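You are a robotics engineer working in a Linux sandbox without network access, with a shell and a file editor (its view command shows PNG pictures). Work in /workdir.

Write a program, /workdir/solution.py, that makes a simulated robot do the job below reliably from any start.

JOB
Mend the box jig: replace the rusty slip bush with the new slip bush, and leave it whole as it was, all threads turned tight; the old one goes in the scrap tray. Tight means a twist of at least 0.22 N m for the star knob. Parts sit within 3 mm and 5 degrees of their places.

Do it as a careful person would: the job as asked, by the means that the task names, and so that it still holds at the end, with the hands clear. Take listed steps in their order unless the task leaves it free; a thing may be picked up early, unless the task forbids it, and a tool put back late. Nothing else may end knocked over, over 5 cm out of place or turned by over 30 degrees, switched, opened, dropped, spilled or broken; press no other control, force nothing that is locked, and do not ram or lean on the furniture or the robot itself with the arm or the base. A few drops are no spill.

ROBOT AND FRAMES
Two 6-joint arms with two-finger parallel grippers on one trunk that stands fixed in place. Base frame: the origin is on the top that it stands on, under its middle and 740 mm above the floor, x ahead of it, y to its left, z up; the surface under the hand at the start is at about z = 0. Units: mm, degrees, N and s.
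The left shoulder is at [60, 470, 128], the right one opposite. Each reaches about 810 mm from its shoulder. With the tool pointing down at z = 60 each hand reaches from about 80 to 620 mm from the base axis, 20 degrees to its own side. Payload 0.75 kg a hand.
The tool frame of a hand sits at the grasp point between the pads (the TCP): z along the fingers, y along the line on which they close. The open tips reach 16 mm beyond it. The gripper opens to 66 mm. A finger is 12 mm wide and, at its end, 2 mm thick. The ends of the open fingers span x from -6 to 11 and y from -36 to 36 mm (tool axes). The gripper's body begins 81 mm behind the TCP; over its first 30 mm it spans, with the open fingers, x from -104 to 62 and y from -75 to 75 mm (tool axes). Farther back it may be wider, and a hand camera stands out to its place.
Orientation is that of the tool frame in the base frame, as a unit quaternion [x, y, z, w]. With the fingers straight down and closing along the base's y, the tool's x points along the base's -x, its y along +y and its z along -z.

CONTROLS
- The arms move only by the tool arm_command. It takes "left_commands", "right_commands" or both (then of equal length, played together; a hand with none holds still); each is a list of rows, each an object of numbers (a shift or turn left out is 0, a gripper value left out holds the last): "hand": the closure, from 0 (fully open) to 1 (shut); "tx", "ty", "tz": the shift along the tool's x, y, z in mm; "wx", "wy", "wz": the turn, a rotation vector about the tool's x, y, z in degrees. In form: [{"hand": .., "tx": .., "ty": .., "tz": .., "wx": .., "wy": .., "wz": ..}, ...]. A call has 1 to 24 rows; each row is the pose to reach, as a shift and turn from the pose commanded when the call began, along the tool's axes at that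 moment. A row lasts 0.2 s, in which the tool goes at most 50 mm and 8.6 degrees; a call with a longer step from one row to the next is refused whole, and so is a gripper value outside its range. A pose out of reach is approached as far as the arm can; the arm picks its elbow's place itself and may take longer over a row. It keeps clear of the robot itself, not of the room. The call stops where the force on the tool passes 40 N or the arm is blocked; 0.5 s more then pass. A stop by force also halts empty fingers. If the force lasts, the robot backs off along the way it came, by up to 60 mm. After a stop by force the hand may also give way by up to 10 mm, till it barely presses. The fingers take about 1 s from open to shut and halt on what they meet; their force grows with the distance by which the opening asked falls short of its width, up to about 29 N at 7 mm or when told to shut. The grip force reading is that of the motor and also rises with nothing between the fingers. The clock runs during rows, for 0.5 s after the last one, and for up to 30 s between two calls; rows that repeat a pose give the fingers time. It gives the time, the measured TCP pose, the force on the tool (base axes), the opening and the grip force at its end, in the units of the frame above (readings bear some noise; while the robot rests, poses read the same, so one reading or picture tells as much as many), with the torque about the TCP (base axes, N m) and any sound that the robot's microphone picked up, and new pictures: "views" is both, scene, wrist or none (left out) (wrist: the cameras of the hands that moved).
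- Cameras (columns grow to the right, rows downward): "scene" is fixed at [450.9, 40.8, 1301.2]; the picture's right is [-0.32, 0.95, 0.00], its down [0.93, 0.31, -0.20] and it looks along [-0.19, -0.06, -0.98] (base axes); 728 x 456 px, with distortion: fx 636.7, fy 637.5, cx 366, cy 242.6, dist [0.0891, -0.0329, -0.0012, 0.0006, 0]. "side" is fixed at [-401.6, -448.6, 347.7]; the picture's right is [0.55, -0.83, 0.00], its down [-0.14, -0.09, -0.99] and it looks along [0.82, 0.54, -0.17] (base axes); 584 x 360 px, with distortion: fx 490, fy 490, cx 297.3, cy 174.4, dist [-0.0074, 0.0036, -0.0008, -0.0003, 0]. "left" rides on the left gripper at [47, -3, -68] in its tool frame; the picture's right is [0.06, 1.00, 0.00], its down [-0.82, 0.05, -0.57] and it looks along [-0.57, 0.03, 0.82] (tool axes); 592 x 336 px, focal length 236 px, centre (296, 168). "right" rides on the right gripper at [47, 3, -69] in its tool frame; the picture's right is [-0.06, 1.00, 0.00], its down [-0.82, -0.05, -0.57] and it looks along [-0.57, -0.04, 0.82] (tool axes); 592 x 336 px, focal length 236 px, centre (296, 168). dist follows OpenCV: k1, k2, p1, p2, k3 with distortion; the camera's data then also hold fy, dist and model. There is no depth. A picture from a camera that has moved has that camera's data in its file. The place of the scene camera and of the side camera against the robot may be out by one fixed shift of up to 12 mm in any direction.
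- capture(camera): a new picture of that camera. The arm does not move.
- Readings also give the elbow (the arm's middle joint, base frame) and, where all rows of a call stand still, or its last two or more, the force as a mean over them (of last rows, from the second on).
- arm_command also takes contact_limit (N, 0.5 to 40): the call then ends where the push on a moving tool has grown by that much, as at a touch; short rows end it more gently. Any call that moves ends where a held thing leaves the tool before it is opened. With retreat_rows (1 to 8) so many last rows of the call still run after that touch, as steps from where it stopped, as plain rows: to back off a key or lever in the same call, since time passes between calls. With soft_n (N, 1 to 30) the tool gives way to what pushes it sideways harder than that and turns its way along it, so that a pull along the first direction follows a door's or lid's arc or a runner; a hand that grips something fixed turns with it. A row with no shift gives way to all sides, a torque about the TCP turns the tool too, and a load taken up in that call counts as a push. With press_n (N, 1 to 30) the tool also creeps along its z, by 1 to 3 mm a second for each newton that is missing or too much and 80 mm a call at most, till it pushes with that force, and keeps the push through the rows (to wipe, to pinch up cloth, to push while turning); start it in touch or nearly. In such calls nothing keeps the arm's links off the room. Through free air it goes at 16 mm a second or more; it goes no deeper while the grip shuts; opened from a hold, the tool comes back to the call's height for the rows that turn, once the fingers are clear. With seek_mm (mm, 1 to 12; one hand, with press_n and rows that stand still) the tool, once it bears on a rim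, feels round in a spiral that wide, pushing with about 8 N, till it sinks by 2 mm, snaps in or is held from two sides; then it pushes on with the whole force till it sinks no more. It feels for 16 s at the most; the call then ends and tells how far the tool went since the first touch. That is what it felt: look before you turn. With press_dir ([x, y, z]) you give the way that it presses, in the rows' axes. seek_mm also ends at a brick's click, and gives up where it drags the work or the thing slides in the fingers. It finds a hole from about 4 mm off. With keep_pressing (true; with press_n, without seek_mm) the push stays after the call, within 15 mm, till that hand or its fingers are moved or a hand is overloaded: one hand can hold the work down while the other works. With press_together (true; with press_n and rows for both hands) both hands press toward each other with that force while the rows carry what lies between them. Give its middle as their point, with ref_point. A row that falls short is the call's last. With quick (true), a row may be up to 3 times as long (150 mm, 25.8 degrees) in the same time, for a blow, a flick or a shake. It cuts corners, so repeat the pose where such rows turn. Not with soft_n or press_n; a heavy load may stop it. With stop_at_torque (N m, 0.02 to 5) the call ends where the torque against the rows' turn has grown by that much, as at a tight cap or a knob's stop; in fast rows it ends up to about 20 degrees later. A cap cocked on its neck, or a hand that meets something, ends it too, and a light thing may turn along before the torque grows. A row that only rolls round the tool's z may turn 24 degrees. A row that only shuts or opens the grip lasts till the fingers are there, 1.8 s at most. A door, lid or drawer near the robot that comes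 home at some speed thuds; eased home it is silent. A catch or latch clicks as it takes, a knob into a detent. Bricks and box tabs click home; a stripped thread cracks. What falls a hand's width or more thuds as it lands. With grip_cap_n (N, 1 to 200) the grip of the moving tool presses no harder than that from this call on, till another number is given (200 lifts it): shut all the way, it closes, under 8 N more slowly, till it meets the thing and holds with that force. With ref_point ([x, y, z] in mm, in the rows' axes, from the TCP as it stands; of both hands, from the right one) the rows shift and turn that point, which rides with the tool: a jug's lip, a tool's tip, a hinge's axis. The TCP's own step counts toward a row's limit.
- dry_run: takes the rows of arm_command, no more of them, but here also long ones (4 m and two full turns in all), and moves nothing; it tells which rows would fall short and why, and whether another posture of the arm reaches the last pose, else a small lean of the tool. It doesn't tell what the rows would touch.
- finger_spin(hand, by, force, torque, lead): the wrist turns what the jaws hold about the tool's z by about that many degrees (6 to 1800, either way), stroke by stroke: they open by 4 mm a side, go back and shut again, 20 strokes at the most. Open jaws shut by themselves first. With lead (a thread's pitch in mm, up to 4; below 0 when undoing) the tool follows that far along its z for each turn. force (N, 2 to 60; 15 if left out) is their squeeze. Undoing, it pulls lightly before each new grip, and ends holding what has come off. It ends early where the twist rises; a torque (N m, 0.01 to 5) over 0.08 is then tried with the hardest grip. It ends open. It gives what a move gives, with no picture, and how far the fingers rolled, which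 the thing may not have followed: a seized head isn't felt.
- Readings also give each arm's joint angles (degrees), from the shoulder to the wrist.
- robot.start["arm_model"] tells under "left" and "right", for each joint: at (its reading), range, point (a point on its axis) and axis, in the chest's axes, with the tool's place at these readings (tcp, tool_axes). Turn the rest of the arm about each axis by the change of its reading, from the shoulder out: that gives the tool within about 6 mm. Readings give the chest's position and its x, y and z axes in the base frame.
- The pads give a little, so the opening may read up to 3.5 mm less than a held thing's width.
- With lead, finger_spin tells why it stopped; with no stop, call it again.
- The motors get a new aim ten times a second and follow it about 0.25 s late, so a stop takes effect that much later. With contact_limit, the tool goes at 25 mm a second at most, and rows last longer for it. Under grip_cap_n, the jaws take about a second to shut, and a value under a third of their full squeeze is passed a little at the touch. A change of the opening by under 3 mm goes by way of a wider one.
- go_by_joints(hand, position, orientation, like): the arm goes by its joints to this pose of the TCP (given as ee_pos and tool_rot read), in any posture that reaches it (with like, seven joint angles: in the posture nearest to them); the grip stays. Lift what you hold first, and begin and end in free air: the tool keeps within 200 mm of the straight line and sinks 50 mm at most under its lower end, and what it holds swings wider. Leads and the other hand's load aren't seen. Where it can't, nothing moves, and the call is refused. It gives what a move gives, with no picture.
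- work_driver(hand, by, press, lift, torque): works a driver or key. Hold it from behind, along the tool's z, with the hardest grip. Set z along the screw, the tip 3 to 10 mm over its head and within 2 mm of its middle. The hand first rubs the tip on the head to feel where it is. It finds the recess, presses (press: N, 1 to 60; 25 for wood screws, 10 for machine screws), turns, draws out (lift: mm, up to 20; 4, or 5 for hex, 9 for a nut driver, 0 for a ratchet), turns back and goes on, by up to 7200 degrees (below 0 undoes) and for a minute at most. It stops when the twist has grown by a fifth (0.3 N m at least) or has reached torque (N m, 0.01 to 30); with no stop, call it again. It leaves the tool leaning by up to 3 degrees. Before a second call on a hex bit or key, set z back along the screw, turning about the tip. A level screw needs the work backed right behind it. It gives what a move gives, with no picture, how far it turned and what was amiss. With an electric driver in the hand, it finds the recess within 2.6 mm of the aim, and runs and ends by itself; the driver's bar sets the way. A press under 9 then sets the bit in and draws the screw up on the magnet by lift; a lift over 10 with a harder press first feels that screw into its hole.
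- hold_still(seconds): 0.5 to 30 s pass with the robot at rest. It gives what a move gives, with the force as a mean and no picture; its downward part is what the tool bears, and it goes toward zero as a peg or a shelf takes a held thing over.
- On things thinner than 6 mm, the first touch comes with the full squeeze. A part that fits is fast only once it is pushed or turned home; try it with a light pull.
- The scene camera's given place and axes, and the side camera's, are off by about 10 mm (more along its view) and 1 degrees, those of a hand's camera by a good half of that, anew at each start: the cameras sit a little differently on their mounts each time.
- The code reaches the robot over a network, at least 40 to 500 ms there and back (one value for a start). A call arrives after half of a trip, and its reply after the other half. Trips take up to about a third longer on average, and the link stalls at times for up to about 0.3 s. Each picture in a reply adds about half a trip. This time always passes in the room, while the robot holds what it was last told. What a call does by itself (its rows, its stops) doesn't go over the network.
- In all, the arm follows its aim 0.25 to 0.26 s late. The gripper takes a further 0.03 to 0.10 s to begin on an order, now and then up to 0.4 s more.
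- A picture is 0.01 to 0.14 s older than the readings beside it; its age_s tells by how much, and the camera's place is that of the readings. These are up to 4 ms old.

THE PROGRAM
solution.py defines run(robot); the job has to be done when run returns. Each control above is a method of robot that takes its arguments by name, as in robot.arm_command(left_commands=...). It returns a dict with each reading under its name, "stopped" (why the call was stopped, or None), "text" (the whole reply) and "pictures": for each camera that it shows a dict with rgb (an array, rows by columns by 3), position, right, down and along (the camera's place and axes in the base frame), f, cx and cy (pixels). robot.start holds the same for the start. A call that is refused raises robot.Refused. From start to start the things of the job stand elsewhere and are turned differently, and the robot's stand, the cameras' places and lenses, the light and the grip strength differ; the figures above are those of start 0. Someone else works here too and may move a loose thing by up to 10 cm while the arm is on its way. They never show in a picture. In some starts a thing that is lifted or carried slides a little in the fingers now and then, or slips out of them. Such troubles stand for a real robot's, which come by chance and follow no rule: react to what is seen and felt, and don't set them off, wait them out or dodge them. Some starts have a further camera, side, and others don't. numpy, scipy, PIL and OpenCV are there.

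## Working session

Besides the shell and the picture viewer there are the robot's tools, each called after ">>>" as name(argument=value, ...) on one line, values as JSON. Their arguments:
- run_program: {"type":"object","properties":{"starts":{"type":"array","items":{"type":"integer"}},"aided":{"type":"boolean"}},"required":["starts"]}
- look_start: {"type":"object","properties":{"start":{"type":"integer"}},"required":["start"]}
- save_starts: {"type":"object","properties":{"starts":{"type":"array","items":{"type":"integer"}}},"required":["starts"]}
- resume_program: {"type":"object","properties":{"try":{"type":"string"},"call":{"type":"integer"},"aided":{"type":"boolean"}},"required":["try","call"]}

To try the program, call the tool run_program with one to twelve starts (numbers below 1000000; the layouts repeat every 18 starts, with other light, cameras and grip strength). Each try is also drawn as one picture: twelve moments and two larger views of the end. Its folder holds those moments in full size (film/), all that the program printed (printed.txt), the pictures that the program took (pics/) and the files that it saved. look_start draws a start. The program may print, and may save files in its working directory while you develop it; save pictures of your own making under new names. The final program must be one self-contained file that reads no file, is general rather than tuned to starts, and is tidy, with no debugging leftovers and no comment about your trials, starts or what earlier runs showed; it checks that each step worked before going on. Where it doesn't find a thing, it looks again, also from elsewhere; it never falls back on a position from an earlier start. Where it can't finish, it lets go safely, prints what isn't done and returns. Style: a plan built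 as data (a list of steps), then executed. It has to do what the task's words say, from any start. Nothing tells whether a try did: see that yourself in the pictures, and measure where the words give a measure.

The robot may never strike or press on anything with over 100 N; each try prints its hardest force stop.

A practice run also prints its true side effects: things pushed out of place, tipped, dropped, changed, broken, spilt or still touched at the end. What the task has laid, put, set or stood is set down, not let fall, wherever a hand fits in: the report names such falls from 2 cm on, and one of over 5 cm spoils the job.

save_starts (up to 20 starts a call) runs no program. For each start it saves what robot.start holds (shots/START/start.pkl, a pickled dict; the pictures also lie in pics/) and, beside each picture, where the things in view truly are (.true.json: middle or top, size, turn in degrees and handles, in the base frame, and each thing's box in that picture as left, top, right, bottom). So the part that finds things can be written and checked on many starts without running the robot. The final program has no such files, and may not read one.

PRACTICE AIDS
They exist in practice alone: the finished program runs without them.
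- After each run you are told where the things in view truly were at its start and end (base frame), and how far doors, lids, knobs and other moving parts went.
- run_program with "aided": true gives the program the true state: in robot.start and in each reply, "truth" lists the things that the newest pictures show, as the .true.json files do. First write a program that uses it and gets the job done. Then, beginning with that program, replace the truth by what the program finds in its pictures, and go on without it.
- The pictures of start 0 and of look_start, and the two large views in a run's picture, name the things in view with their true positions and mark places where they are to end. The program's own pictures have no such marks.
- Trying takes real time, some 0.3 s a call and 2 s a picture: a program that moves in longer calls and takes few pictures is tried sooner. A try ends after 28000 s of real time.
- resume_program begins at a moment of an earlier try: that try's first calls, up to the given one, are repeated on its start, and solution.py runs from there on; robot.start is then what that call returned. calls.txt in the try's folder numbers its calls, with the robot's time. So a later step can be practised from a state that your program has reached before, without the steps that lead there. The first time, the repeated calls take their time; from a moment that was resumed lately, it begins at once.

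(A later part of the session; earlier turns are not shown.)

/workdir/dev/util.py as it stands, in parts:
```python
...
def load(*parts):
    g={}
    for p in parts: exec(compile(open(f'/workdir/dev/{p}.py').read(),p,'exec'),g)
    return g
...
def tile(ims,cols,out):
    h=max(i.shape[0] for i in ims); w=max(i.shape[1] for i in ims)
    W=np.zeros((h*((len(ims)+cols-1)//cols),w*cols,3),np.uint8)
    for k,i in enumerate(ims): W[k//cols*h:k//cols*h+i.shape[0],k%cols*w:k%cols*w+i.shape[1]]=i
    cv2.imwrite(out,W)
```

```bash
cd /workdir && cat dev/p1_geom.py dev/p2_vision.py
```

```text
"""Mend the box jig: change its rusty slip bush for the new one."""
from collections import namedtuple
from dataclasses import dataclass
from functools import cached_property
from operator import attrgetter

import cv2
import numpy as np
from scipy import ndimage
from scipy.spatial.transform import Rotation

# ---------------------------------------------------------------- geometry
# Poses are 4 x 4 matrices; lengths are in mm and angles in degrees.

X, Y, Z = np.eye(3)


def pose(position=(0, 0, 0), rotation=np.eye(3)):
    out = np.eye(4)
    out[:3, :3], out[:3, 3] = rotation, position
    return out


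def shift(x=0.0, y=0.0, z=0.0):
    return pose((x, y, z))


def turn(axis, angle=1.0):
    vector = np.asarray(axis, float) * angle
    return pose(rotation=Rotation.from_rotvec(vector, degrees=True).as_matrix())


def twists(steps):
    """Poses from rows of a shift and a rotation vector."""
    steps = np.atleast_2d(np.array(steps, float))
    out = np.tile(np.eye(4), (len(steps), 1, 1))
    out[:, :3, :3] = Rotation.from_rotvec(steps[:, 3:], degrees=True).as_matrix()
    out[:, :3, 3] = steps[:, :3]
    return out


def twist(step):
    return twists(step)[0]


def untwist(frame):
    return np.r_[frame[:3, 3], Rotation.from_matrix(frame[:3, :3]).as_rotvec(degrees=True)]


def inverse(frame):
    return pose(-frame[:3, :3].T @ frame[:3, 3], frame[:3, :3].T)


def carry(frame, points):
    """Points taken through one pose, or through each of a stack of poses."""
    if frame.ndim == 2:
        return np.asarray(points, float) @ frame[:3, :3].T + frame[:3, 3]
    return points @ frame[:, :3, :3].transpose(0, 2, 1) + frame[:, None, :3, 3]


def norm(vector):
    return np.linalg.norm(vector, axis=-1)


def unit(vector):
    return vector / np.maximum(norm(vector), 1e-9)[..., None]


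def angle_between(a, b):
    return np.degrees(np.arccos(np.clip(unit(a) @ unit(b), -1, 1)))


def yaw_of(frame):
    return np.degrees(np.arctan2(frame[1, 0], frame[0, 0]))


def wrapped(angle, period=360.0):
    return (angle + period / 2) % period - period / 2


def gap(goal, frame):
    """Shift and turn, in the outer axes, that take a pose to the goal."""
    rotation = Rotation.from_matrix(goal[:3, :3] @ frame[:3, :3].T)
    return np.r_[goal[:3, 3] - frame[:3, 3], rotation.as_rotvec(degrees=True)]


def moved(frame, step):
    """The pose shifted, and turned about its own origin, in the outer axes."""
    return pose(frame[:3, 3] + step[:3], turn(step[3:])[:3, :3] @ frame[:3, :3])


def grid(*axes):
    return np.stack(np.meshgrid(*axes, indexing="ij"), -1).reshape(-1, len(axes))


def span(limit, step):
    count = int(round(limit / step))
    return np.arange(-count, count + 1) * float(step)


# ---------------------------------------------------------------- shapes

WOOD, RED, GREY = (205, 170, 130), (165, 70, 65), (130, 135, 150)
BLACK, BLUE, RUST, YELLOW = (50, 50, 55), (40, 70, 150), (140, 72, 40), (200, 175, 40)
METAL = (np.nan,) * 3   # mirrors its surroundings, so its edges may run either way

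CELL = 3.0              # the bench is mapped in square cells
CELLS = grid(np.arange(-120, 660, CELL), np.arange(-720, 520, CELL))
PLAN_SIZE = tuple(len(np.unique(axis)) for axis in CELLS.T)

Edges = namedtuple("Edges", "points tangents tones")
Fit = namedtuple("Fit", "pose support count")


def circle(radius, x=0.0, y=0.0, corners=36):
    angles = np.arange(corners) * 2 * np.pi / corners
    return np.c_[x + radius * np.cos(angles), y + radius * np.sin(angles)]


def rectangle(half_x, half_y, x=0.0, y=0.0):
    return np.array([(1, -1), (1, 1), (-1, 1), (-1, -1)]) * (half_x, half_y) + (x, y)


def raised(outline, z):
    return np.c_[outline, np.full(len(outline), float(z))]


def along_outline(outline, spacing=3.0):
    """Points along a closed outline, with the direction and the number of their side."""
    sides = np.roll(outline, -1, 0) - outline
    counts = np.maximum(1, np.round(norm(sides) / spacing)).astype(int)
    index = np.repeat(np.arange(len(outline)), counts)
    share = np.concatenate([(np.arange(n) + 0.5) / n for n in counts])
    return outline[index] + sides[index] * share[:, None], unit(sides)[index], index


class Prism:
    """An anticlockwise outline drawn out along z, with round holes in its end faces."""

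    def __init__(self, outline, low, high, colour, holes=(), traced=True, hollow=False):
        self.outline, self.low, self.high = np.asarray(outline, float), low, high
        self.colour, self.traced, self.hollow = colour, traced, hollow
        self.rim, self.rim_way, self.rim_side = along_outline(self.outline)
        self.holes = [along_outline(circle(*hole, corners=24)[::-1]) for hole in holes]
        sides = np.roll(self.outline, -1, 0) - self.outline
        self.normals = np.c_[sides[:, 1], -sides[:, 0]]

    def remoteness(self, eye):
        return (abs(np.clip(eye[2], self.low, self.high) - eye[2]),
                norm(self.outline.mean(0) - eye[:2]))

    def edges(self, eye):
        """The edges that face the eye, as (points, tangents, kind), the solid on their left."""
        facing = ((eye[:2] - self.outline) * self.normals).sum(1) > 0
        seen = facing[self.rim_side]
        found = []
        for z, face_seen, way in ((self.high, eye[2] > self.high, 1), (self.low, eye[2] < self.low, -1)):
            rim, tangents = raised(self.rim, z), way * raised(self.rim_way, 0)
            if not face_seen:
                found.append((rim[seen], -tangents[seen], "outline"))
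                continue
            found.append((rim[~seen], tangents[~seen], "outline"))
            if not self.hollow:
                found.append((rim[seen], tangents[seen], "crease"))
            found += [(raised(p, z), way * raised(t, 0), "hole") for p, t, _ in self.holes]
        heights = np.arange(self.low + 1.5, self.high - 1, 2.0)
        for corner in np.flatnonzero(facing != np.roll(facing, 1)):
            points = np.c_[np.tile(self.outline[corner], (len(heights), 1)), heights]
            found.append((points, np.tile(-Z if facing[corner] else Z, (len(heights), 1)), "outline"))
        return found

    @cached_property
    def surface(self):
        """Points that are spread over the walls and the upper face."""
        middle = self.outline.mean(0)
        rings = np.linspace(0, 1, int(norm(self.rim - middle).min() / 6) + 2)[:0 if self.hollow else -1]
        levels = np.linspace(self.low, self.high, int((self.high - self.low) / 7) + 2)
        return np.concatenate([raised(self.rim, z) for z in levels]
                              + [raised(middle + ring * (self.rim[::2] - middle), self.high) for ring in rings])

    def paint(self, canvas, view, frame, value):
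        ends = [view.project(carry(frame, raised(self.outline, z))) for z in (self.low, self.high)]
        if not np.isfinite(ends).all():
            return
        low, high = np.round(np.clip(ends, -9000, 9000) * 8).astype(np.int32)
        sides = np.stack([low, np.roll(low, -1, 0), np.roll(high, -1, 0), high], 1)
        for polygon in (low, high, *sides):
            cv2.fillPoly(canvas, [polygon], value, shift=3)


# ---------------------------------------------------------------- pictures

class View:
    """A picture with its lens; fitted poses are in the camera's own frame."""

    def __init__(self, picture):
        self.rgb = picture["rgb"].astype(np.float32)
        self.smooth = cv2.GaussianBlur(self.rgb, (0, 0), 0.6)
        self.size = np.array(self.rgb.shape[1::-1])
        self.focal = np.array([picture["f"], picture.get("fy", picture["f"])])
        self.centre = np.array([picture["cx"], picture["cy"]], float)
        self.distortion = np.asarray(picture.get("dist", np.zeros(5)), float)
        axes = np.array([picture[name] for name in ("right", "down", "along")]).T
        self.camera = pose(picture["position"], Rotation.from_matrix(axes).as_matrix())
        self.hidden = np.zeros(self.rgb.shape[:2], np.uint8)

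    @cached_property
    def colours(self):
        """For each known colour, the pixels that come nearest to it."""
        tints, light = tint(self.smooth), self.smooth[..., 1]
        wood, wood_light = tint(np.array(WOOD)), 160.0
        for _ in range(3):
            near = (norm(tints - wood) < 0.12) & (light > 70)
            if near.mean() > 0.02:
                wood, wood_light = np.median(tints[near], 0), np.median(light[near])
        known = {WOOD: wood, METAL: -0.15 * wood, **{c: tint(np.array(c)) for c in (RED, BLUE, RUST, YELLOW)}}
        nearest = np.argmin([norm(tints - value) for value in known.values()], 0)
        masks = {colour: nearest == number for number, colour in enumerate(known)}
        masks[BLACK] = masks[METAL] & (light < 0.62 * wood_light) | masks[WOOD] & (light < 0.35 * wood_light)
        masks[METAL] &= ~masks[BLACK]
        masks[WOOD] &= ~masks[BLACK]
        return masks

    @cached_property
    def ground(self):
        """The pixels of what parts may lie on: the bench, the jig's base and the tray."""
        return self.colours[WOOD] | self.colours[RED] | self.colours[YELLOW]

    def project(self, points):
        depth = np.where(points[..., 2:] > 5, points[..., 2:], np.nan)
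        flat = points[..., :2] / depth
        if self.distortion.any():
            k1, k2, p1, p2, k3 = self.distortion
            x, y = flat[..., 0], flat[..., 1]
            r2 = np.minimum(x * x + y * y, 1.0)
            radial = 1 + r2 * (k1 + r2 * (k2 + r2 * k3))
            flat = np.stack([x * radial + 2 * p1 * x * y + p2 * (r2 + 2 * x * x),
                             y * radial + 2 * p2 * x * y + p1 * (r2 + 2 * y * y)], -1)
        return flat * self.focal + self.centre

    def plan(self, mask, z):
        """The cells of the bench, at some height, that lie in sight on a mask's pixels."""
        pixels = self.project(carry(inverse(self.camera), raised(CELLS, z)))
        return (self.contains(pixels) & self.read((mask > 0) & (self.hidden == 0), pixels)).reshape(PLAN_SIZE)

    def contains(self, pixels, margin=2):
        return ((pixels >= margin) & (pixels <= self.size - 1 - margin)).all(-1)

    def read(self, image, pixels):
        index = np.clip(np.round(np.nan_to_num(pixels)), 0, self.size - 1).astype(int)
        return image[index[..., 1], index[..., 0]]

    def sample(self, image, pixels):
        where = np.nan_to_num(pixels, nan=-9.0).astype(np.float32)
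        return cv2.remap(image, where, None, cv2.INTER_LINEAR, borderMode=cv2.BORDER_REPLICATE)

    def trace(self, frame, edges):
        """The pixels of edge points, and their normals out of the solid."""
        pixels = self.project(carry(frame, edges.points))
        way = unit(self.project(carry(frame, edges.points + 0.2 * edges.tangents)) - pixels)
        return pixels, np.stack([-way[..., 1], way[..., 0]], -1)

    def cover(self, shape, frame):
        """The pixels that a shape covers."""
        mask = np.zeros_like(self.hidden)
        for prism in shape:
            prism.paint(mask, self, frame, 1)
        return cv2.dilate(mask, np.ones((5, 5), np.uint8))

    def visible_edges(self, shape, frame, hidden):
        """A shape's edges in sight, each with the step in colour that it should show."""
        eye = inverse(frame)[:3, 3]
        order = sorted(shape, key=lambda prism: prism.remoteness(eye), reverse=True)
        labels = np.zeros_like(self.hidden)
        for number, prism in enumerate(order, 1):
            prism.paint(labels, self, frame, number)
        labels[hidden > 0] = len(order) + 1
        colours = np.array([WOOD] + [prism.colour for prism in order] + [METAL])
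        parts = [(np.zeros((0, 3)),) * 3]
        for number, prism in enumerate(order, 1):
            for points, tangents, kind in prism.edges(eye) if prism.traced else ():
                pixels, normals = self.trace(frame, Edges(points, tangents, None))
                inner, outer = (self.read(labels, pixels + way * normals) for way in (-1.5, 2.5))
                beyond = outer < number if kind == "outline" else outer == number
                keep = self.contains(pixels, 3) & (inner == number) & beyond
                tones = unit(colours[number] - colours[outer])
                if kind != "outline":
                    tones[:] = unit(np.ones(3)) if kind == "hole" and prism.colour not in (BLACK, METAL) else 0
                parts.append((points[keep], tangents[keep], np.nan_to_num(tones[keep])))
        return Edges(*(np.concatenate(column) for column in zip(*parts)))

    def find_edges(self, pixels, normals, tones, reach):
        """How far along each normal the best edge lies, and how strong it is."""
        steps = span(reach + 2, 0.5)
        profile = self.sample(self.smooth, pixels[:, None] + steps[:, None] * normals[:, None])
        strength = contrast(profile[:, :-4] - profile[:, 4:], tones[:, None])
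        steps = steps[2:-2]
        middle = strength[:, 1:-1]
        peaks = (middle >= strength[:, :-2]) & (middle >= strength[:, 2:])
        merit = np.sqrt(middle) * peaks * np.exp(-0.5 * (steps[1:-1] / (0.8 * reach)) ** 2)
        best, rows = merit.argmax(1) + 1, np.arange(len(pixels))
        before, peak, after = (strength[rows, best + k] for k in (-1, 0, 1))
        fine = np.clip(0.5 * (after - before) / np.maximum(2 * peak - before - after, 1e-3), -1, 1)
        return steps[best] + 0.5 * fine, np.where(merit.max(1) > 0, peak, 0)

    def fit(self, edges_at, frame, doubt, reaches, pivot=None):
        """Pull a pose onto the picture's edges, within a doubt about the axes of the pivot."""
        pivot = frame if pivot is None else pivot
        rest, step, doubt = inverse(pivot) @ frame, np.zeros(6), np.array(doubt, float)
        for reach in reaches:
            frame = pivot @ twist(step) @ rest
            edges = edges_at(frame)
            if len(edges.points) < 12:
                return Fit(frame, 0.0, 0)
            pixels, normals = self.trace(frame, edges)
            offsets, strength = self.find_edges(pixels, normals, edges.tones, reach)
            targets = pixels + offsets[:, None] * normals
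            trust = np.clip((strength - 6) / 25, 0, 1)
            for _ in range(4):
                trials = pivot @ twists(step + np.r_[np.zeros((1, 6)), 0.01 * np.eye(6)]) @ rest
                misses = np.nan_to_num(((self.project(carry(trials, edges.points)) - targets) * normals).sum(-1))
                slopes = (misses[1:] - misses[0]) / 0.01
                weights = 2 * trust / (1 + (misses[0] / max(0.35 * reach, 0.6)) ** 2) ** 2
                step -= np.linalg.solve((slopes * weights) @ slopes.T + np.diag(doubt ** -2),
                                        (slopes * weights) @ misses[0] + step / doubt ** 2)
        agreed = (np.abs(misses[0]) < 1.0) & (strength > 10)
        return Fit(pivot @ twist(step) @ rest, agreed.mean(), int(agreed.sum()))

    def rank(self, edges, frames, blur):
        """How well each of many poses lays the same edges on the blurred picture."""
        blurred = cv2.GaussianBlur(self.rgb, (0, 0), blur)
        stride = max(1, len(edges.points) // 220)
        edges = Edges(*(column[::stride] for column in edges))
        scores = []
        for batch in np.array_split(frames, len(frames) // 500 + 1):
            pixels, normals = self.trace(batch, edges)
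            inner, outer = (self.sample(blurred, pixels + way * blur * normals) for way in (-1.2, 1.2))
            strength = contrast(inner - outer, edges.tones)
            clear = self.contains(pixels) & (self.read(self.hidden, pixels) == 0)
            scores.append(np.where(clear, strength / (strength + 30), 0.15).mean(1))
        return np.concatenate(scores)

    def locate(self, shape, frame, doubt, steps=None, pivot=None, hidden=None, blur=2.0, tries=4):
        """The pose of a shape, sought among steps about the pivot and then fitted."""
        hidden = self.hidden if hidden is None else hidden

        def edges_at(trial):
            return self.visible_edges(shape, trial, hidden)

        if steps is None:
            return self.fit(edges_at, frame, doubt, (6, 4, 2.5, 1.5, 1.5), pivot)
        pivot = frame if pivot is None else pivot
        pivots = pivot @ twists(steps)
        frames = pivots @ inverse(pivot) @ frame
        edges = self.visible_edges(shape, frame, np.zeros_like(hidden))
        if len(edges.points) < 12:
            return Fit(frame, 0.0, 0)
        scores = self.rank(edges, frames, blur)
        marks = self.project(carry(frames, edges.points[::len(edges.points) // 8]))
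        fits = []
        for _ in range(tries):
            best = scores.argmax()
            fits.append(self.fit(edges_at, frames[best], doubt, (2.5 * blur, 4, 2.5, 1.5, 1.5), pivots[best]))
            scores[np.nan_to_num(norm(marks - marks[best])).max(1) < 3 * blur] = 0
        return max(fits, key=lambda fit: fit.support * fit.count)


def tint(rgb):
    """Red and blue against green, whatever the brightness."""
    logs = np.log(rgb + 8.0)
    return logs[..., ::2] - logs[..., 1:2]


def contrast(steps, tones):
    """The size of steps in colour, as far as they go the way that is expected."""
    size = norm(steps)
    agreement = np.where(tones.any(-1), np.maximum((steps * tones).sum(-1), 0), 0.7 * size)
    return np.sqrt(size * agreement)
```

```bash
cd /workdir && cat dev/p3_arm.py; cat dev/hooks.py
```

```text
# ---------------------------------------------------------------- arms

JOINTS = [0, 1, 3, 4, 5, 6]     # the third of the seven readings is no joint
FULL_OPENING = 66.0
ROW_NAMES = ("tx", "ty", "tz", "wx", "wy", "wz")


class Trouble(Exception):
    """A step did not come off."""


def pointing_down(position, yaw=0.0):
    """Fingers down; at yaw 0 they close along y, and the camera is on the robot's side."""
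    return pose(position, turn(Z, yaw)[:3, :3] @ np.diag([-1.0, 1.0, -1.0]))


def finger_edges(opening):
    """The outline of both fingers near their tips, as the hand's camera sees it."""
    points, tangents = [], []
    for side in (-1, 1):
        corners = np.array([(13.34, 12.27, -8.7), (8.66, 0.32, 16.3), (-1.13, -0.14, 15.2), (-10.39, 2.46, -9.8)])
        corners = (corners + Y * opening / 2) * (1, side, 1)
        for a, b, shares in zip(corners, corners[1:], (np.linspace(0, 0.9, 30), np.linspace(0.15, 0.85, 10),
                                                        np.linspace(0.08, 1.2, 30))):
            points.append(a + (b - a) * shares[:, None])
            tangents.append(np.tile(unit(b - a) * side, (len(shares), 1)))
    points = np.concatenate(points)
    return Edges(points, np.concatenate(tangents), np.tile(-unit(np.ones(3)), (len(points), 1)))


FINGER_HULL = np.array([(8.7, 0, 16.3), (8.7, 0.5, 16.3), (-1.1, 0, 15.2), (13.3, 12.3, -8.7), (-10.4, 2.4, -9.8),
                        (17, 22, -28), (-20, 5, -36), (20, 60, -42), (-20, 60, -42)])


class Arm:
    """One arm: its kinematics, the play in its joints, and where its tool truly is."""

    def __init__(self, link, side):
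        self.link, self.side = link, side
        model, chest = link.last["arm_model"][side], np.array(link.last["chest position"])
        self.zero, self.ranges = np.array(model["at"])[JOINTS], np.array(model["range"])[JOINTS]
        self.points, self.axes = np.array(model["point"])[JOINTS] + chest, unit(np.array(model["axis"])[JOINTS])
        self.home = pose(model["tcp"] + chest, Rotation.from_matrix(np.transpose(model["tool_axes"])).as_matrix())
        self.shoulder = self.points[1]
        self.aim = None                     # the pose last commanded, while that is known
        self.closure = 0.0
        self.way = np.zeros(6)              # the way in which each joint last went
        self.play_trim = np.zeros((2, 6))
        self.error = np.zeros(9)            # of the six joint readings and of the arm's place
        self.error_spread = np.diag(np.array([1.5, 1, 1, 2.5, 2.5, 2.5, 15, 15, 4]) ** 2)
        self.calibrated = False
        self.mount = None                   # the camera in the tool's frame

    # Readings

    @property
    def reading(self):
        last = self.link.last
        return pose(last[self.side + "_ee_pos"], Rotation.from_quat(last[self.side + "_tool_rot"]).as_matrix())

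    @property
    def joints(self):
        return self.solve(self.reading, np.array(self.link.last[self.side + "_joint angles"])[JOINTS])

    @property
    def opening(self):
        return self.link.last[self.side + "_opening"]

    @property
    def torque(self):
        """The twist against a clockwise roll, the wrist's friction included."""
        return -self.reading[:3, 2] @ self.link.last[self.side + "_torque"]

    @property
    def tool(self):
        return self.true_pose(self.joints)

    # Kinematics

    def forward(self, joints):
        """The tool's pose, and how it changes with each joint."""
        rotations = Rotation.from_rotvec(self.axes * (joints - self.zero)[:, None], degrees=True).as_matrix()
        frame, axes, points = np.eye(4), [], []
        for axis, point, rotation in zip(self.axes, self.points, rotations):
            axes.append(frame[:3, :3] @ axis)
            points.append(carry(frame, point))
            frame = frame @ pose(point - rotation @ point, rotation)
        frame = frame @ self.home
        return frame, np.r_[np.radians(np.cross(axes, frame[:3, 3] - points)).T, np.transpose(axes)]

    def true_pose(self, joints):
        return shift(*self.error[6:]) @ self.forward(joints + self.error[:6])[0]

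    def solve(self, goal, joints):
        joints = np.array(joints, float)
        for _ in range(40):
            frame, slopes = self.forward(joints)
            change = np.linalg.solve(slopes.T @ slopes + 1e-5 * np.eye(6), slopes.T @ gap(goal, frame))
            joints += change / max(1, np.abs(change).max() / 15)
            if np.abs(change).max() < 1e-3:
                break
        return joints

    def joints_for(self, goal, seed):
        return self.solve(shift(*-self.error[6:]) @ goal, seed + self.error[:6]) - self.error[:6]

    def to_wrist(self, goal):
        return carry(goal, (0, 0, -200)) - self.shoulder - self.error[6:]

    def posture_for(self, goal):
        """The joints, elbow up and forearm unrolled, that reach a true pose with room to spare."""
        away = self.to_wrist(goal)
        if norm(away) > 598 or norm(away[:2]) < 130:
            return None
        waist = np.degrees(np.arctan2(away[1], away[0])) * self.axes[0, 2]
        straight = self.forward(np.array([waist, 10, 85, 0, 85, 0]))[0]
        roll = untwist(inverse(straight) @ goal)[5] * np.sign(self.axes[5] @ self.home[:3, 2])
        joints = self.joints_for(goal, np.array([waist, 10, 85, 0, 85, roll]))
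        joints[5] = wrapped(joints[5])
        inside = (joints > self.ranges[:, 0] + 5) & (joints < self.ranges[:, 1] - 5)
        return joints if inside.all() and joints[4] > 12 and norm(gap(goal, self.true_pose(joints))) < 0.5 else None

    def within_reach(self, goal):
        """The pose, drawn towards the shoulder if it is too far off."""
        for _ in range(60):
            away = self.to_wrist(goal)
            if norm(away) < 594:
                break
            goal = shift(*-3 * unit(away * (1, 1, 0))) @ goal
        return goal

    def line_to(self, goal, start, pace):
        """Joint postures along a straight line, the wrist rolling the way that its range allows."""
        end, first, path = self.posture_for(goal), self.true_pose(start), [start]
        if end is None:
            raise Trouble(f"a place is out of the {self.side} hand's reach")
        count = int(max(norm(goal[:3, 3] - first[:3, 3]) / pace, np.abs(end - start).max() / 7.5)) + 1
        for share in np.arange(1, count + 1) / count:
            blend = start + share * (end - start)
            position = first[:3, 3] + share * (goal[:3, 3] - first[:3, 3])
            path.append(self.joints_for(pose(position, self.true_pose(blend)[:3, :3]), blend))
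        return path[1:]

    def path_through(self, goals, pace):
        path = [self.joints]
        for goal in goals:
            path += self.line_to(goal, path[-1], pace)
        return path

    def learn_pose(self, true_tool):
        """Update the errors of the readings from a tool pose that a picture has shown."""
        self.error_spread += np.diag(np.array([0.1] * 6 + [0.7] * 3) ** 2)
        slopes = np.c_[self.forward(self.joints + self.error[:6])[1], np.eye(6)[:, :3]]
        noise = np.diag(np.array([0.15] * 3 + [0.12] * 3) ** 2)
        gain = self.error_spread @ slopes.T @ np.linalg.inv(slopes @ self.error_spread @ slopes.T + noise)
        for _ in range(2):
            self.error += gain @ gap(true_tool, self.tool)
        self.error_spread -= gain @ slopes @ self.error_spread

    # Motion

    def lead(self, joints, way):
        """How far a command must lie beyond the joints to move them that way; 0 is at rest."""
        reach = norm(self.forward(joints)[0][:2, 3] - self.shoulder[:2])
        back, forth = self.play_trim + [(-0.12, -0.0055 * reach, -0.9, -0.1, -0.3, -0.2),
                                        (0.18, 0.0, 0.05, 0.1, 0.35, 0.3)]
        return (back + forth) / 2 + way * (forth - back) / 2

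    def take_aim(self):
        """Learn the commanded pose, by commanding the one at which the arm rests."""
        joints = self.joints
        aim = self.forward(joints + self.lead(joints, 0))[0]
        try:
            self.link.call("go_by_joints", hand=self.side, position=aim[:3, 3].tolist(),
                           orientation=Rotation.from_matrix(aim[:3, :3]).as_quat().tolist(),
                           like=list(self.link.last[self.side + "_joint angles"]))
        except Trouble:
            aim = self.reading
        self.aim, self.way = aim, np.zeros(6)

    def send(self, aims, **options):
        """Command a run of poses; tells whether it went through without a stop."""
        poses, last = [], self.aim
        for aim in aims:
            step = gap(aim, last)
            count = int(max(norm(step[:3]) / 48, norm(step[3:]) / 8.4)) + 1
            poses += [moved(last, step * k / count) for k in range(1, count + 1)]
            last = aim
        for first in range(0, len(poses), 24):
            part = poses[first:first + 24]
            rows = [dict(zip(ROW_NAMES, untwist(inverse(self.aim) @ p).tolist()), hand=self.closure) for p in part]
            reply = self.link.call("arm_command", **{self.side + "_commands": rows}, **options)
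            self.aim = part[-1]
            if reply["stopped"]:
                self.aim = None
                return False
        return True

    def move(self, *goals, pace=35.0, free=True, **options):
        """Take the tool in straight lines through true poses, leading each joint by its play."""
        if self.aim is None:
            self.take_aim()
        path = self.path_through(goals, pace)
        aims, mark = [], path[0]
        for joints in path[1:]:
            going = np.abs(joints - mark) > (0.02, 0.04, 0.06, 0.08, 0.08, 0.15)
            self.way, mark = np.where(going, np.sign(joints - mark), self.way), np.where(going, joints, mark)
            aims.append(self.forward(joints + self.lead(joints, self.way))[0])
        if not self.send(aims + aims[-1:], **options):
            return False
        if free and norm(gap(goals[-1], self.tool)[:3]) < 5:
            short = np.clip(path[-1] - self.joints, -0.5, 0.5)
            self.play_trim = np.clip(self.play_trim + 0.25 * short * np.array([self.way < 0, self.way > 0]), -0.6, 0.6)
        return True

    def settle(self, goal, within, pace=12.0):
        """Move, and correct until the tool rests close to the goal; tells whether the way was free."""
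        for _ in range(4):
            if not self.move(goal, pace=pace) or self.bears_above(goal):
                return False
            miss = gap(goal, self.tool)
            if norm(miss[:2]) < within and abs(miss[2]) < 2.5 * within and norm(miss[3:]) < 1:
                break
        return True

    def bears_above(self, goal):
        return self.tool[2, 3] > goal[2, 3] + 2.5 and self.link.last[self.side + "_wrist_force"][2] > 7

    def roll(self, angle, pace=24.0, advance=0.0, **options):
        """Turn the wrist about the fingers' axis, clockwise as seen from behind them."""
        if self.aim is None:
            self.take_aim()
        count = min(24, int(abs(angle) / pace) + 1)
        rows = [dict(wz=angle * k / count, tz=advance * k / count, hand=self.closure) for k in range(1, count + 1)]
        reply = self.link.call("arm_command", **{self.side + "_commands": rows + rows[-1:][:24 - count]}, **options)
        self.aim = None if reply["stopped"] else self.aim @ turn(Z, angle) @ shift(z=advance)
        return not reply["stopped"]

    def seek(self, force):
        """Feel round for a hole under the part in the hand, and push it in."""
        down = (self.tool[:3, :3].T @ -Z).tolist()
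        self.link.call("arm_command", **{self.side + "_commands": [dict(hand=self.closure)] * 3},
                       press_n=force, press_dir=down, seek_mm=3)
        self.aim = None

    def set_fingers(self, opening, **options):
        if self.aim is None:
            self.take_aim()
        self.closure = float(np.clip(1 - opening / FULL_OPENING, 0, 1))
        self.send([self.aim] * 2, **options)

    # Sight

    def look(self):
        """A new picture from this hand, with its camera's true pose and the fingers masked."""
        view = View(self.link.call("capture", camera=self.side)["pictures"][self.side])
        if self.mount is not None:
            view.camera = self.tool @ self.mount
            for side in (-1, 1):
                hull = (FINGER_HULL + Y * self.opening / 2) * (1, side, 1)
                pixels = view.project(carry(inverse(self.mount), hull))
                pixels = np.clip(pixels[np.isfinite(pixels).all(1)], -9000, 9000)
                cv2.fillConvexPoly(view.hidden, cv2.convexHull(np.round(pixels).astype(np.int32)), 1)
            view.hidden = cv2.dilate(view.hidden, np.ones((7, 7), np.uint8))
        return view

    def find_mount(self):
        """Work out how the camera sits on the hand from where it sees the fingertips."""
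        view, edges = self.look(), finger_edges(self.opening)
        tool = inverse(view.camera) @ self.reading
        frames = tool @ twists(grid(span(16, 1.6), span(12, 1.5), span(18, 2), [0], [0], [0]))
        fit = view.fit(lambda _: edges, frames[view.rank(edges, frames, 2.5).argmax()],
                       (6, 6, 6, 0.5, 0.5, 0.5), (6, 4, 2.5, 1.5))
        if fit.support > 0.85:
            self.mount = inverse(fit.pose)
        return self.mount is not None


class Link:
    """The robot, with its latest readings."""

    def __init__(self, robot):
        self.robot, self.last = robot, dict(robot.start)

    def call(self, name, **arguments):
        try:
            reply = getattr(self.robot, name)(**arguments)
        except self.robot.Refused as refusal:
            raise Trouble(f"{name} was refused: {refusal}") from refusal
        self.last.update(reply)
        return reply
"""dev only: logging wrappers"""
import sys, time, pickle, functools, traceback
import numpy as np
np.set_printoptions(precision=2, suppress=True, linewidth=220)
T0=time.time()
def install(g):
    Job,Arm,Link,View=g['Job'],g['Arm'],g['Link'],g['View']
    out=open('dbg.txt','w',buffering=1); S=dict(depth=0,job=None,truth={},calls=0,pics=[])
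    def P(*a): print('  '*S['depth']+' '.join(str(x) for x in a),file=out)
    g['DBG']=P
    def short(x):
        if isinstance(x,np.ndarray) and x.shape==(4,4):
            j=S['job'].jig if S['job'] is not None and S['job'].jig is not None else np.eye(4)
            f=g['inverse'](j)@x
            if f[2,2]<-0.3 and abs(np.linalg.det(f[:3,:3])-1)<1e-3: f=f@g['turn'](g['Y'],180); t='v'
            else: t=''
            return t+str(np.r_[f[:3,3],g['yaw_of'](f),g['angle_between'](f[:3,2],g['Z'])].round(1))
        if hasattr(x,'name'): return x.name
        if hasattr(x,'side'): return x.side
        if isinstance(x,(list,tuple)): return '('+','.join(short(y) for y in x[:4])+('..' if len(x)>4 else '')+')'
        if isinstance(x,(float,np.floating)): return f'{x:.2f}'
        if isinstance(x,(View,)) or callable(x): return '_'
        if isinstance(x,np.ndarray) and x.size>12: return 'arr'
        return str(x)
    def wrap(cls,name,after=None,pre=True):
        f=getattr(cls,name)
        @functools.wraps(f)
        def w(self,*a,**k):
            if cls is Job: S['job']=self
            head=f"{name} {' '.join(short(x) for x in a)} {' '.join(f'{n}={short(v)}' for n,v in k.items())}"
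            if pre: P(head); S['depth']+=1
            try: r=f(self,*a,**k)
            except Exception as e:
                if pre: S['depth']-=1
                P('!!',name,repr(e)); raise
            if pre: S['depth']-=1
            if after: P(('=> ' if pre else head+' => ')+after(self,r,*a))
            return r
        setattr(cls,name,w)
    def tru(t):
        v=S['truth'].get(t.name)
        return '' if v is None else f' TRUE {v}'
    def armst(a):
        L=a.link.last
        return f"#{S['calls']} {a.side[0]} {short(a.tool)} op {a.opening} F{L[a.side+'_wrist_force']} Tz {L[a.side+'_torque'][2]}"+(f" STOP {L['stopped']}" if L.get('stopped') else '')
    for n in 'survey undo_knob set_aside find_rusty scrap fit start_knob tighten finish recover fetch lift_out let_go set_down put_in carry_over find overview travel'.split():
        if hasattr(Job,n): wrap(Job,n)
    wrap(Job,'pick',lambda s,r,*a:str(r)); wrap(Job,'grip_knob',lambda s,r,*a:short(r))
    wrap(Job,'choose',lambda s,r,*a:'None' if r is None else f'{r.merit:.1f} {r.arm.side} tool '+short(r.place@r.grip),pre=False)
    wrap(Job,'sight',lambda s,r,t,*a:f"{r} {short(s.places.get(t))}{tru(t)}")
    wrap(Job,'see_grip',lambda s,r,*a:'held '+str(g['untwist'](g['inverse'](s.hold.grip)@g['turn'](g['Y'],180)))+' at '+short(s.arm.tool@g['inverse'](s.hold.grip))+tru(s.hold.part))
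    for n in('move','roll','seek','set_fingers'): wrap(Arm,n,lambda s,r,*a:armst(s),pre=False)
    wrap(Arm,'find_mount',lambda s,r:str(r),pre=False)
    lp=Arm.learn_pose
    def learn(self,T): P('learn',g['gap'](T,self.tool),S.get('fit')); lp(self,T)
    Arm.learn_pose=learn
    lo=View.locate
    def loc(self,*a,**k):
        r=lo(self,*a,**k); S['fit']=(round(float(r.support),2),r.count)
        if sys._getframe(1).f_code.co_name in('see_grip',) or (sys._getframe(1).f_code.co_name=='look' and r.support<=0.66 and r.count>40): P('fit',sys._getframe(1).f_code.co_name,S['fit'])
        return r
    View.locate=loc
    se=g['search']
    def search(view,thing,*a,**k):
        r=se(view,thing,*a,**k); P('search',thing.name,short(r)); return r
    g['search']=search
    lk=Arm.look
    def look(self):
        v=lk(self); j=S['job']
        S['pics'].append(dict(tag=f"#{S['calls']}",pic=self.link.last['pictures'][self.side],camera=v.camera,hidden=v.hidden.copy(),mount=self.mount,opening=self.opening,truth=self.link.last.get('truth'),J=j.jig,hold=None if not j.hold else (j.hold.part.name,j.hold.grip),places={t.name:p for t,p in j.places.items()},seated=[t.name for t in j.seated],hole=j.hole))
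        P(f"pic {len(S['pics'])-1} #{S['calls']}"); return v
    Arm.look=look
    ca=Link.call
    def call(self,name,**k):
        S['calls']+=1; r=ca(self,name,**k)
        for t in r.get('truth') or []:
            if 'centre' in t:
                if t['name']=='star knob' and 'K' not in S: S['K']=np.array(t['centre'])*(1,1,0)
                S['truth'][t['name']]=((np.array(t['centre'])-S.get('K',0)).tolist(),t['yaw'],t['tilt'])
        j=S['job']
        if j is not None and j.hold and name!='capture' and 'K' in S:
            t=[t for t in r.get('truth') or [] if t['name']==j.hold.part.name and 'centre' in t]
            if t:
                c=g['carry'](g['inverse'](g['inverse'](j.jig)@j.hold.arm.tool),np.array(t[0]['centre'])-S['K']); key=j.hold.part.name
                tl=t[0]['tilt']; o=S.get('inhand')
                if o and o[0]==key and o[3]==S['calls']-1-S.get('ncap',0) and (np.linalg.norm(c-o[1])>2.5) and np.linalg.norm(j.hold.arm.tool[:3,3]-o[4])<60: P('SLIDE?',key,o[1],'->',c,'tilt',o[2],'->',tl)
                S['inhand']=(key,c,tl,S['calls'],j.hold.arm.tool[:3,3]); S['ncap']=0
        elif name=='capture': S['ncap']=S.get('ncap',0)+1
        for t in r.get('truth') or []:
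            if 'centre' in t and t['name'] in ('new slip bush','rusty slip bush','keeper bar','star knob','scrap tray') and 'K' in S:
                o=S.setdefault('seen',{}).get(t['name']); c=np.array(t['centre'])-S['K']; S['seen'][t['name']]=c
                if o is not None and np.linalg.norm(c-o)>4 and not (j and j.hold and j.hold.part.name==t['name']): P('MOVED',t['name'],o,'->',c,'tilt',t['tilt'],'call',S['calls'])
        extra=[l for l in r.get('text','').split('\n') if l and not l.startswith(('left_','right_','chest','clock','truth','fingers rolled'))]
        extra=[l for l in extra if 'joints allow a turn' not in l]
        if extra and name!='capture': P('TEXT',' | '.join(extra)[:300])
        if S['calls']-S.get('base',0)>S.get('limit',520): raise RuntimeError('too many calls')
        return r
    Link.call=call
    for i,st in enumerate(g['PLAN']): g['PLAN'][i]=st._replace(skill=getattr(Job,st.skill.__name__))
    things={t.name:t for t in (g[n] for n in 'OLD NEW BAR KNOB TRAY JIG'.split())}
    import copy, os
    def dump(j,name):
        d={k:v for k,v in j.__dict__.items() if k not in('link','arms','arm','bench','places','seated','hold')}
        st=dict(calls=S['calls'],K=S.get('K'),plain=d,arms=[{k:v for k,v in a.__dict__.items() if k!='link'} for a in j.arms],arm=j.arms.index(j.arm),bench=j.bench.__dict__,places={t.name:p for t,p in j.places.items()},seated=[t.name for t in j.seated],hold=None if not j.hold else (j.hold.part.name,j.hold.grip),start={k:j.link.last[k] for k in('arm_model','chest position')})
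        pickle.dump(st,open(f'state_{name}_{S["calls"]}.pkl','wb')); P(f'STATE {name} after call {S["calls"]} real {time.time()-T0:.0f} cpu {time.process_time():.0f} clock {j.link.last["clock"]}')
    def restore(robot,path):
        st=pickle.load(open(path,'rb')); robot.start.update(st['start']); j=Job0(robot)
        j.__dict__.update(st['plain'])
        for a,d in zip(j.arms,st['arms']): a.__dict__.update(d)
        j.arm=j.arms[st['arm']]; j.bench.__dict__.update(st['bench'])
        j.places={things[n]:p for n,p in st['places'].items()}; j.seated={things[n] for n in st['seated']}
        j.hold=None if not st['hold'] else g['Hold'](j.arm,things[st['hold'][0]],st['hold'][1])
        S['calls']=S['base']=st['calls']; S['job']=j
        if st['K'] is not None: S['K']=st['K']
        return j
    Job0=Job; g['restore']=restore; g['dump']=dump; g['S']=S; g['short']=short; g['armst']=armst
    def snap(i,f):
        def w(j,*a): dump(j,str(i)); return f(j,*a)
        return w
    for i,st in enumerate(g['PLAN']): g['PLAN'][i]=st._replace(skill=snap(i,st.skill))
    run0=g['run']
    def run(robot):
        if 'experiment' in g: return g['experiment'](robot)
        if 'RESUME' in g:
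            path,first=g['RESUME']; g['Job']=lambda r:restore(r,path); del g['PLAN'][:first]
        run0(robot)
    def run2(robot):
        pr=print
        def both(*a,**k): pr(*a,**k); P('PRINT',*a)
        g['print']=both
        try: run(robot)
        except Exception: P(traceback.format_exc()); raise
        finally: pickle.dump(S['pics'],open('log.pkl','wb'))
    g['run']=run2
```

```bash
cd /workdir && cat dev/t2.py dev/util.py dev/brief.sh dev/showlog.py dev/x1.py; ls runs shots | head -80
```

```text
import sys; sys.path.insert(0,'/workdir/dev')
from util import *
g=load('p1_geom','p2_vision','p3_arm','p4_things'); globals().update(g)
from multiprocessing import Pool
def one(s):
    st=pickle.load(open(f'/workdir/shots/{s}/start.pkl','rb')); T=json.load(open(glob.glob(f'/workdir/shots/{s}/pics/*scene.true.json')[0]))
    T=T if isinstance(T,list) else T['things']
    tr={t['name']:t for t in T if 'centre' in t}
    t0=time.process_time(); view=View(st['pictures']['scene'])
    r=search(view,JIG,np.ones(PLAN_SIZE,bool),doubt=(15,15,10,1,1,5)); jig=r[0].place; jm=r[0].merit
    view.camera=shift(z=-jig[2,3])@view.camera; jig=shift(*jig[:2,3])@turn(Z,yaw_of(jig))
    b=Bench([np.array([60,470,128]),np.array([60,-470,128])]); b.learn(view,view.cover(JIG.shape,inverse(view.camera)@jig)|view.colours[YELLOW])
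    allowed=b.may_hold()&~view.plan(view.cover(jig_shape()[1:],inverse(view.camera)@jig),26)
    r=search(view,NEW,allowed)
    K=np.array(tr['star knob']['centre'])*(1,1,0) if 'star knob' in tr else None
    if 'new slip bush' not in tr or K is None: return f'{s} no truth'
    want=np.array(tr['new slip bush']['centre'])-K
    d=[norm(carry(inverse(jig)@x.place,(0,0,18))-want) for x in r]
    k=int(np.argmin(d)) if d else -1
    fal=[(round(x.merit,2),(inverse(jig)@x.place)[:2,3].round().tolist(),posture(x.place)) for x,e in zip(r,d) if e>15][:1]
    return f"{s} jig {jm:.2f} rank {k if d and d[k]<15 else None} merit {r[k].merit if d else 0:.2f} err {d[k] if d else 0:.1f} post {posture(r[k].place) if d else 0}/{tr['new slip bush']['tilt']} false {fal} {time.process_time()-t0:.1f}s"
if __name__=='__main__':
    ss=[int(x) for x in sys.argv[1:]] or sorted(int(x) for x in os.listdir('/workdir/shots'))
    cv2.setNumThreads(1)
    with Pool(2) as p:
        for l in p.imap(one,ss): print(l,flush=True)
import sys, pickle, glob, time, os, json
sys.path.insert(0,'/workdir/dev')
import numpy as np, cv2
np.set_printoptions(precision=2, suppress=True, linewidth=170)
def load(*parts):
    g={}
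    for p in parts: exec(compile(open(f'/workdir/dev/{p}.py').read(),p,'exec'),g)
    return g
def overlay(view, items, k=2, crop=None, gamma=0.8):
    img=(255*(view.rgb[...,::-1]/255.)**gamma).astype(np.uint8)
    x0,y0,x1,y1=crop or (0,0,img.shape[1],img.shape[0])
    z=cv2.resize(img[y0:y1,x0:x1],None,fx=k,fy=k,interpolation=cv2.INTER_CUBIC)
    for frame,edges in items:
        if len(edges.points)==0: continue
        px,nn=view.trace(frame,edges); off,st=view.find_edges(px,nn,edges.tones,1.5)
        for p,o,s in zip(px,off,st):
            if np.isfinite(p).all():
                cv2.circle(z,tuple(np.round(((p-[x0,y0]+.5)*k-.5)*8).astype(int)),8,(0,255,0) if abs(o)<1 and s>10 else (255,0,255),-1,cv2.LINE_AA,3)
    return z
def tile(ims,cols,out):
    h=max(i.shape[0] for i in ims); w=max(i.shape[1] for i in ims)
    W=np.zeros((h*((len(ims)+cols-1)//cols),w*cols,3),np.uint8)
    for k,i in enumerate(ims): W[k//cols*h:k//cols*h+i.shape[0],k%cols*w:k%cols*w+i.shape[1]]=i
    cv2.imwrite(out,W)
#!/bin/bash
for d in "$@"; do echo "== $d"; grep -E "STATE|SLIDE|MOVED|PRINT|!!|seek |TEXT|Traceback|Error|pick .*=> False|^ *=> False|^ *find " $d/dbg.txt | grep -v "torque grew\|TEXT the .* tool went" | sed 's/^ *//' | cut -c1-170; done
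import sys; sys.path.insert(0,'/workdir/dev')
from util import *
log=pickle.load(open(sys.argv[1]+'/log.pkl','rb')); ims=[]
for i in map(int,sys.argv[4:]):
    im=cv2.resize(log[i]['pic']['rgb'][...,::-1],None,fx=float(sys.argv[3]),fy=float(sys.argv[3]),interpolation=cv2.INTER_CUBIC).copy()
    cv2.putText(im,f"{i} {log[i]['tag']}",(4,14),0,0.5,(0,255,0),1); ims.append(im)
tile(ims,int(sys.argv[2]),'/tmp/m.png')
def experiment(robot):
    job=restore(robot,'/workdir/runs/010_start10/state_6.pkl'); part=NEW
    job.fetch(part, lambda: [job.seat_of(part)])
    arm=job.arm
    seat=job.carry_over([job.seat_of(part)], part.entry+20)
    for dx,dy,f in [(0.7,0,7),(0,1,7),(-1.2,0,7),(0,-1.6,7),(2,0,7),(-1.5,1.5,7),(0,3,7),(-3,0,7),(1.5,-1.5,4),(2,2,12)]:
        DBG('==== offset',dx,dy,f)
        s=shift(dx,dy)@seat
        arm.move(lifted(s@job.hold.grip, part.entry+12),pace=8)
        job.feel_grip()
        arm.move(lifted(s@job.hold.grip, part.entry+4),pace=3)
        arm.move(lifted(s@job.hold.grip, part.entry-4),pace=1.5,free=False)
        DBG('height',job.height_over(seat),S['truth'][part.name])
        if job.height_over(seat)>part.entry-2:
            arm.seek(f)
            DBG('height after seek',job.height_over(seat),S['truth'][part.name],job.link.last['clock'])
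        job.go(lifted(arm.tool, part.entry + 16 - job.height_over(seat)), pace=4, free=False)
runs:
003_start0
004_start0
005_start0
005_start10
005_start5
005_start7
006_start10
007_start4
008_start4
009_start10
010_start10
011_start10
012_start10
013_start1
013_start2
013_start4

shots:
0
1
10
11
12
13
14
15
16
17
18
19
2
20
21
22
23
24
25
26
27
28
29
3
30
31
32
33
34
35
39
4
5
57
6
7
8
9
```

```bash
cd /workdir && cat > dev/crop_new.py <<'E'
import sys; sys.path.insert(0,'/workdir/dev')
from util import *
ims=[]
for s in [int(x) for x in sys.argv[1:]]:
    st=pickle.load(open(f'/workdir/shots/{s}/start.pkl','rb')); T=json.load(open(glob.glob(f'/workdir/shots/{s}/pics/*scene.true.json')[0]))
    T=T if isinstance(T,list) else T['things']
    t=[t for t in T if t['name']=='new slip bush']
    if not t: print(s,'none'); continue
    b=t[0].get('box') or t[0].get('bbox'); cx,cy=int((b[0]+b[2])/2),int((b[1]+b[3])/2)
    im=cv2.copyMakeBorder(st['pictures']['scene']['rgb'][...,::-1],50,50,50,50,cv2.BORDER_CONSTANT)[cy+10:cy+90,cx+10:cx+90]
    im=cv2.resize(im,None,fx=4,fy=4,interpolation=cv2.INTER_CUBIC).copy(); cv2.putText(im,str(s),(4,14),0,0.5,(0,255,0),1); ims.append(im)
tile(ims,4,'/tmp/m.png')
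E
python dev/crop_new.py 2 20 6 24 17 35 3 21 12 14 11 13
```

```text
(no output)
```

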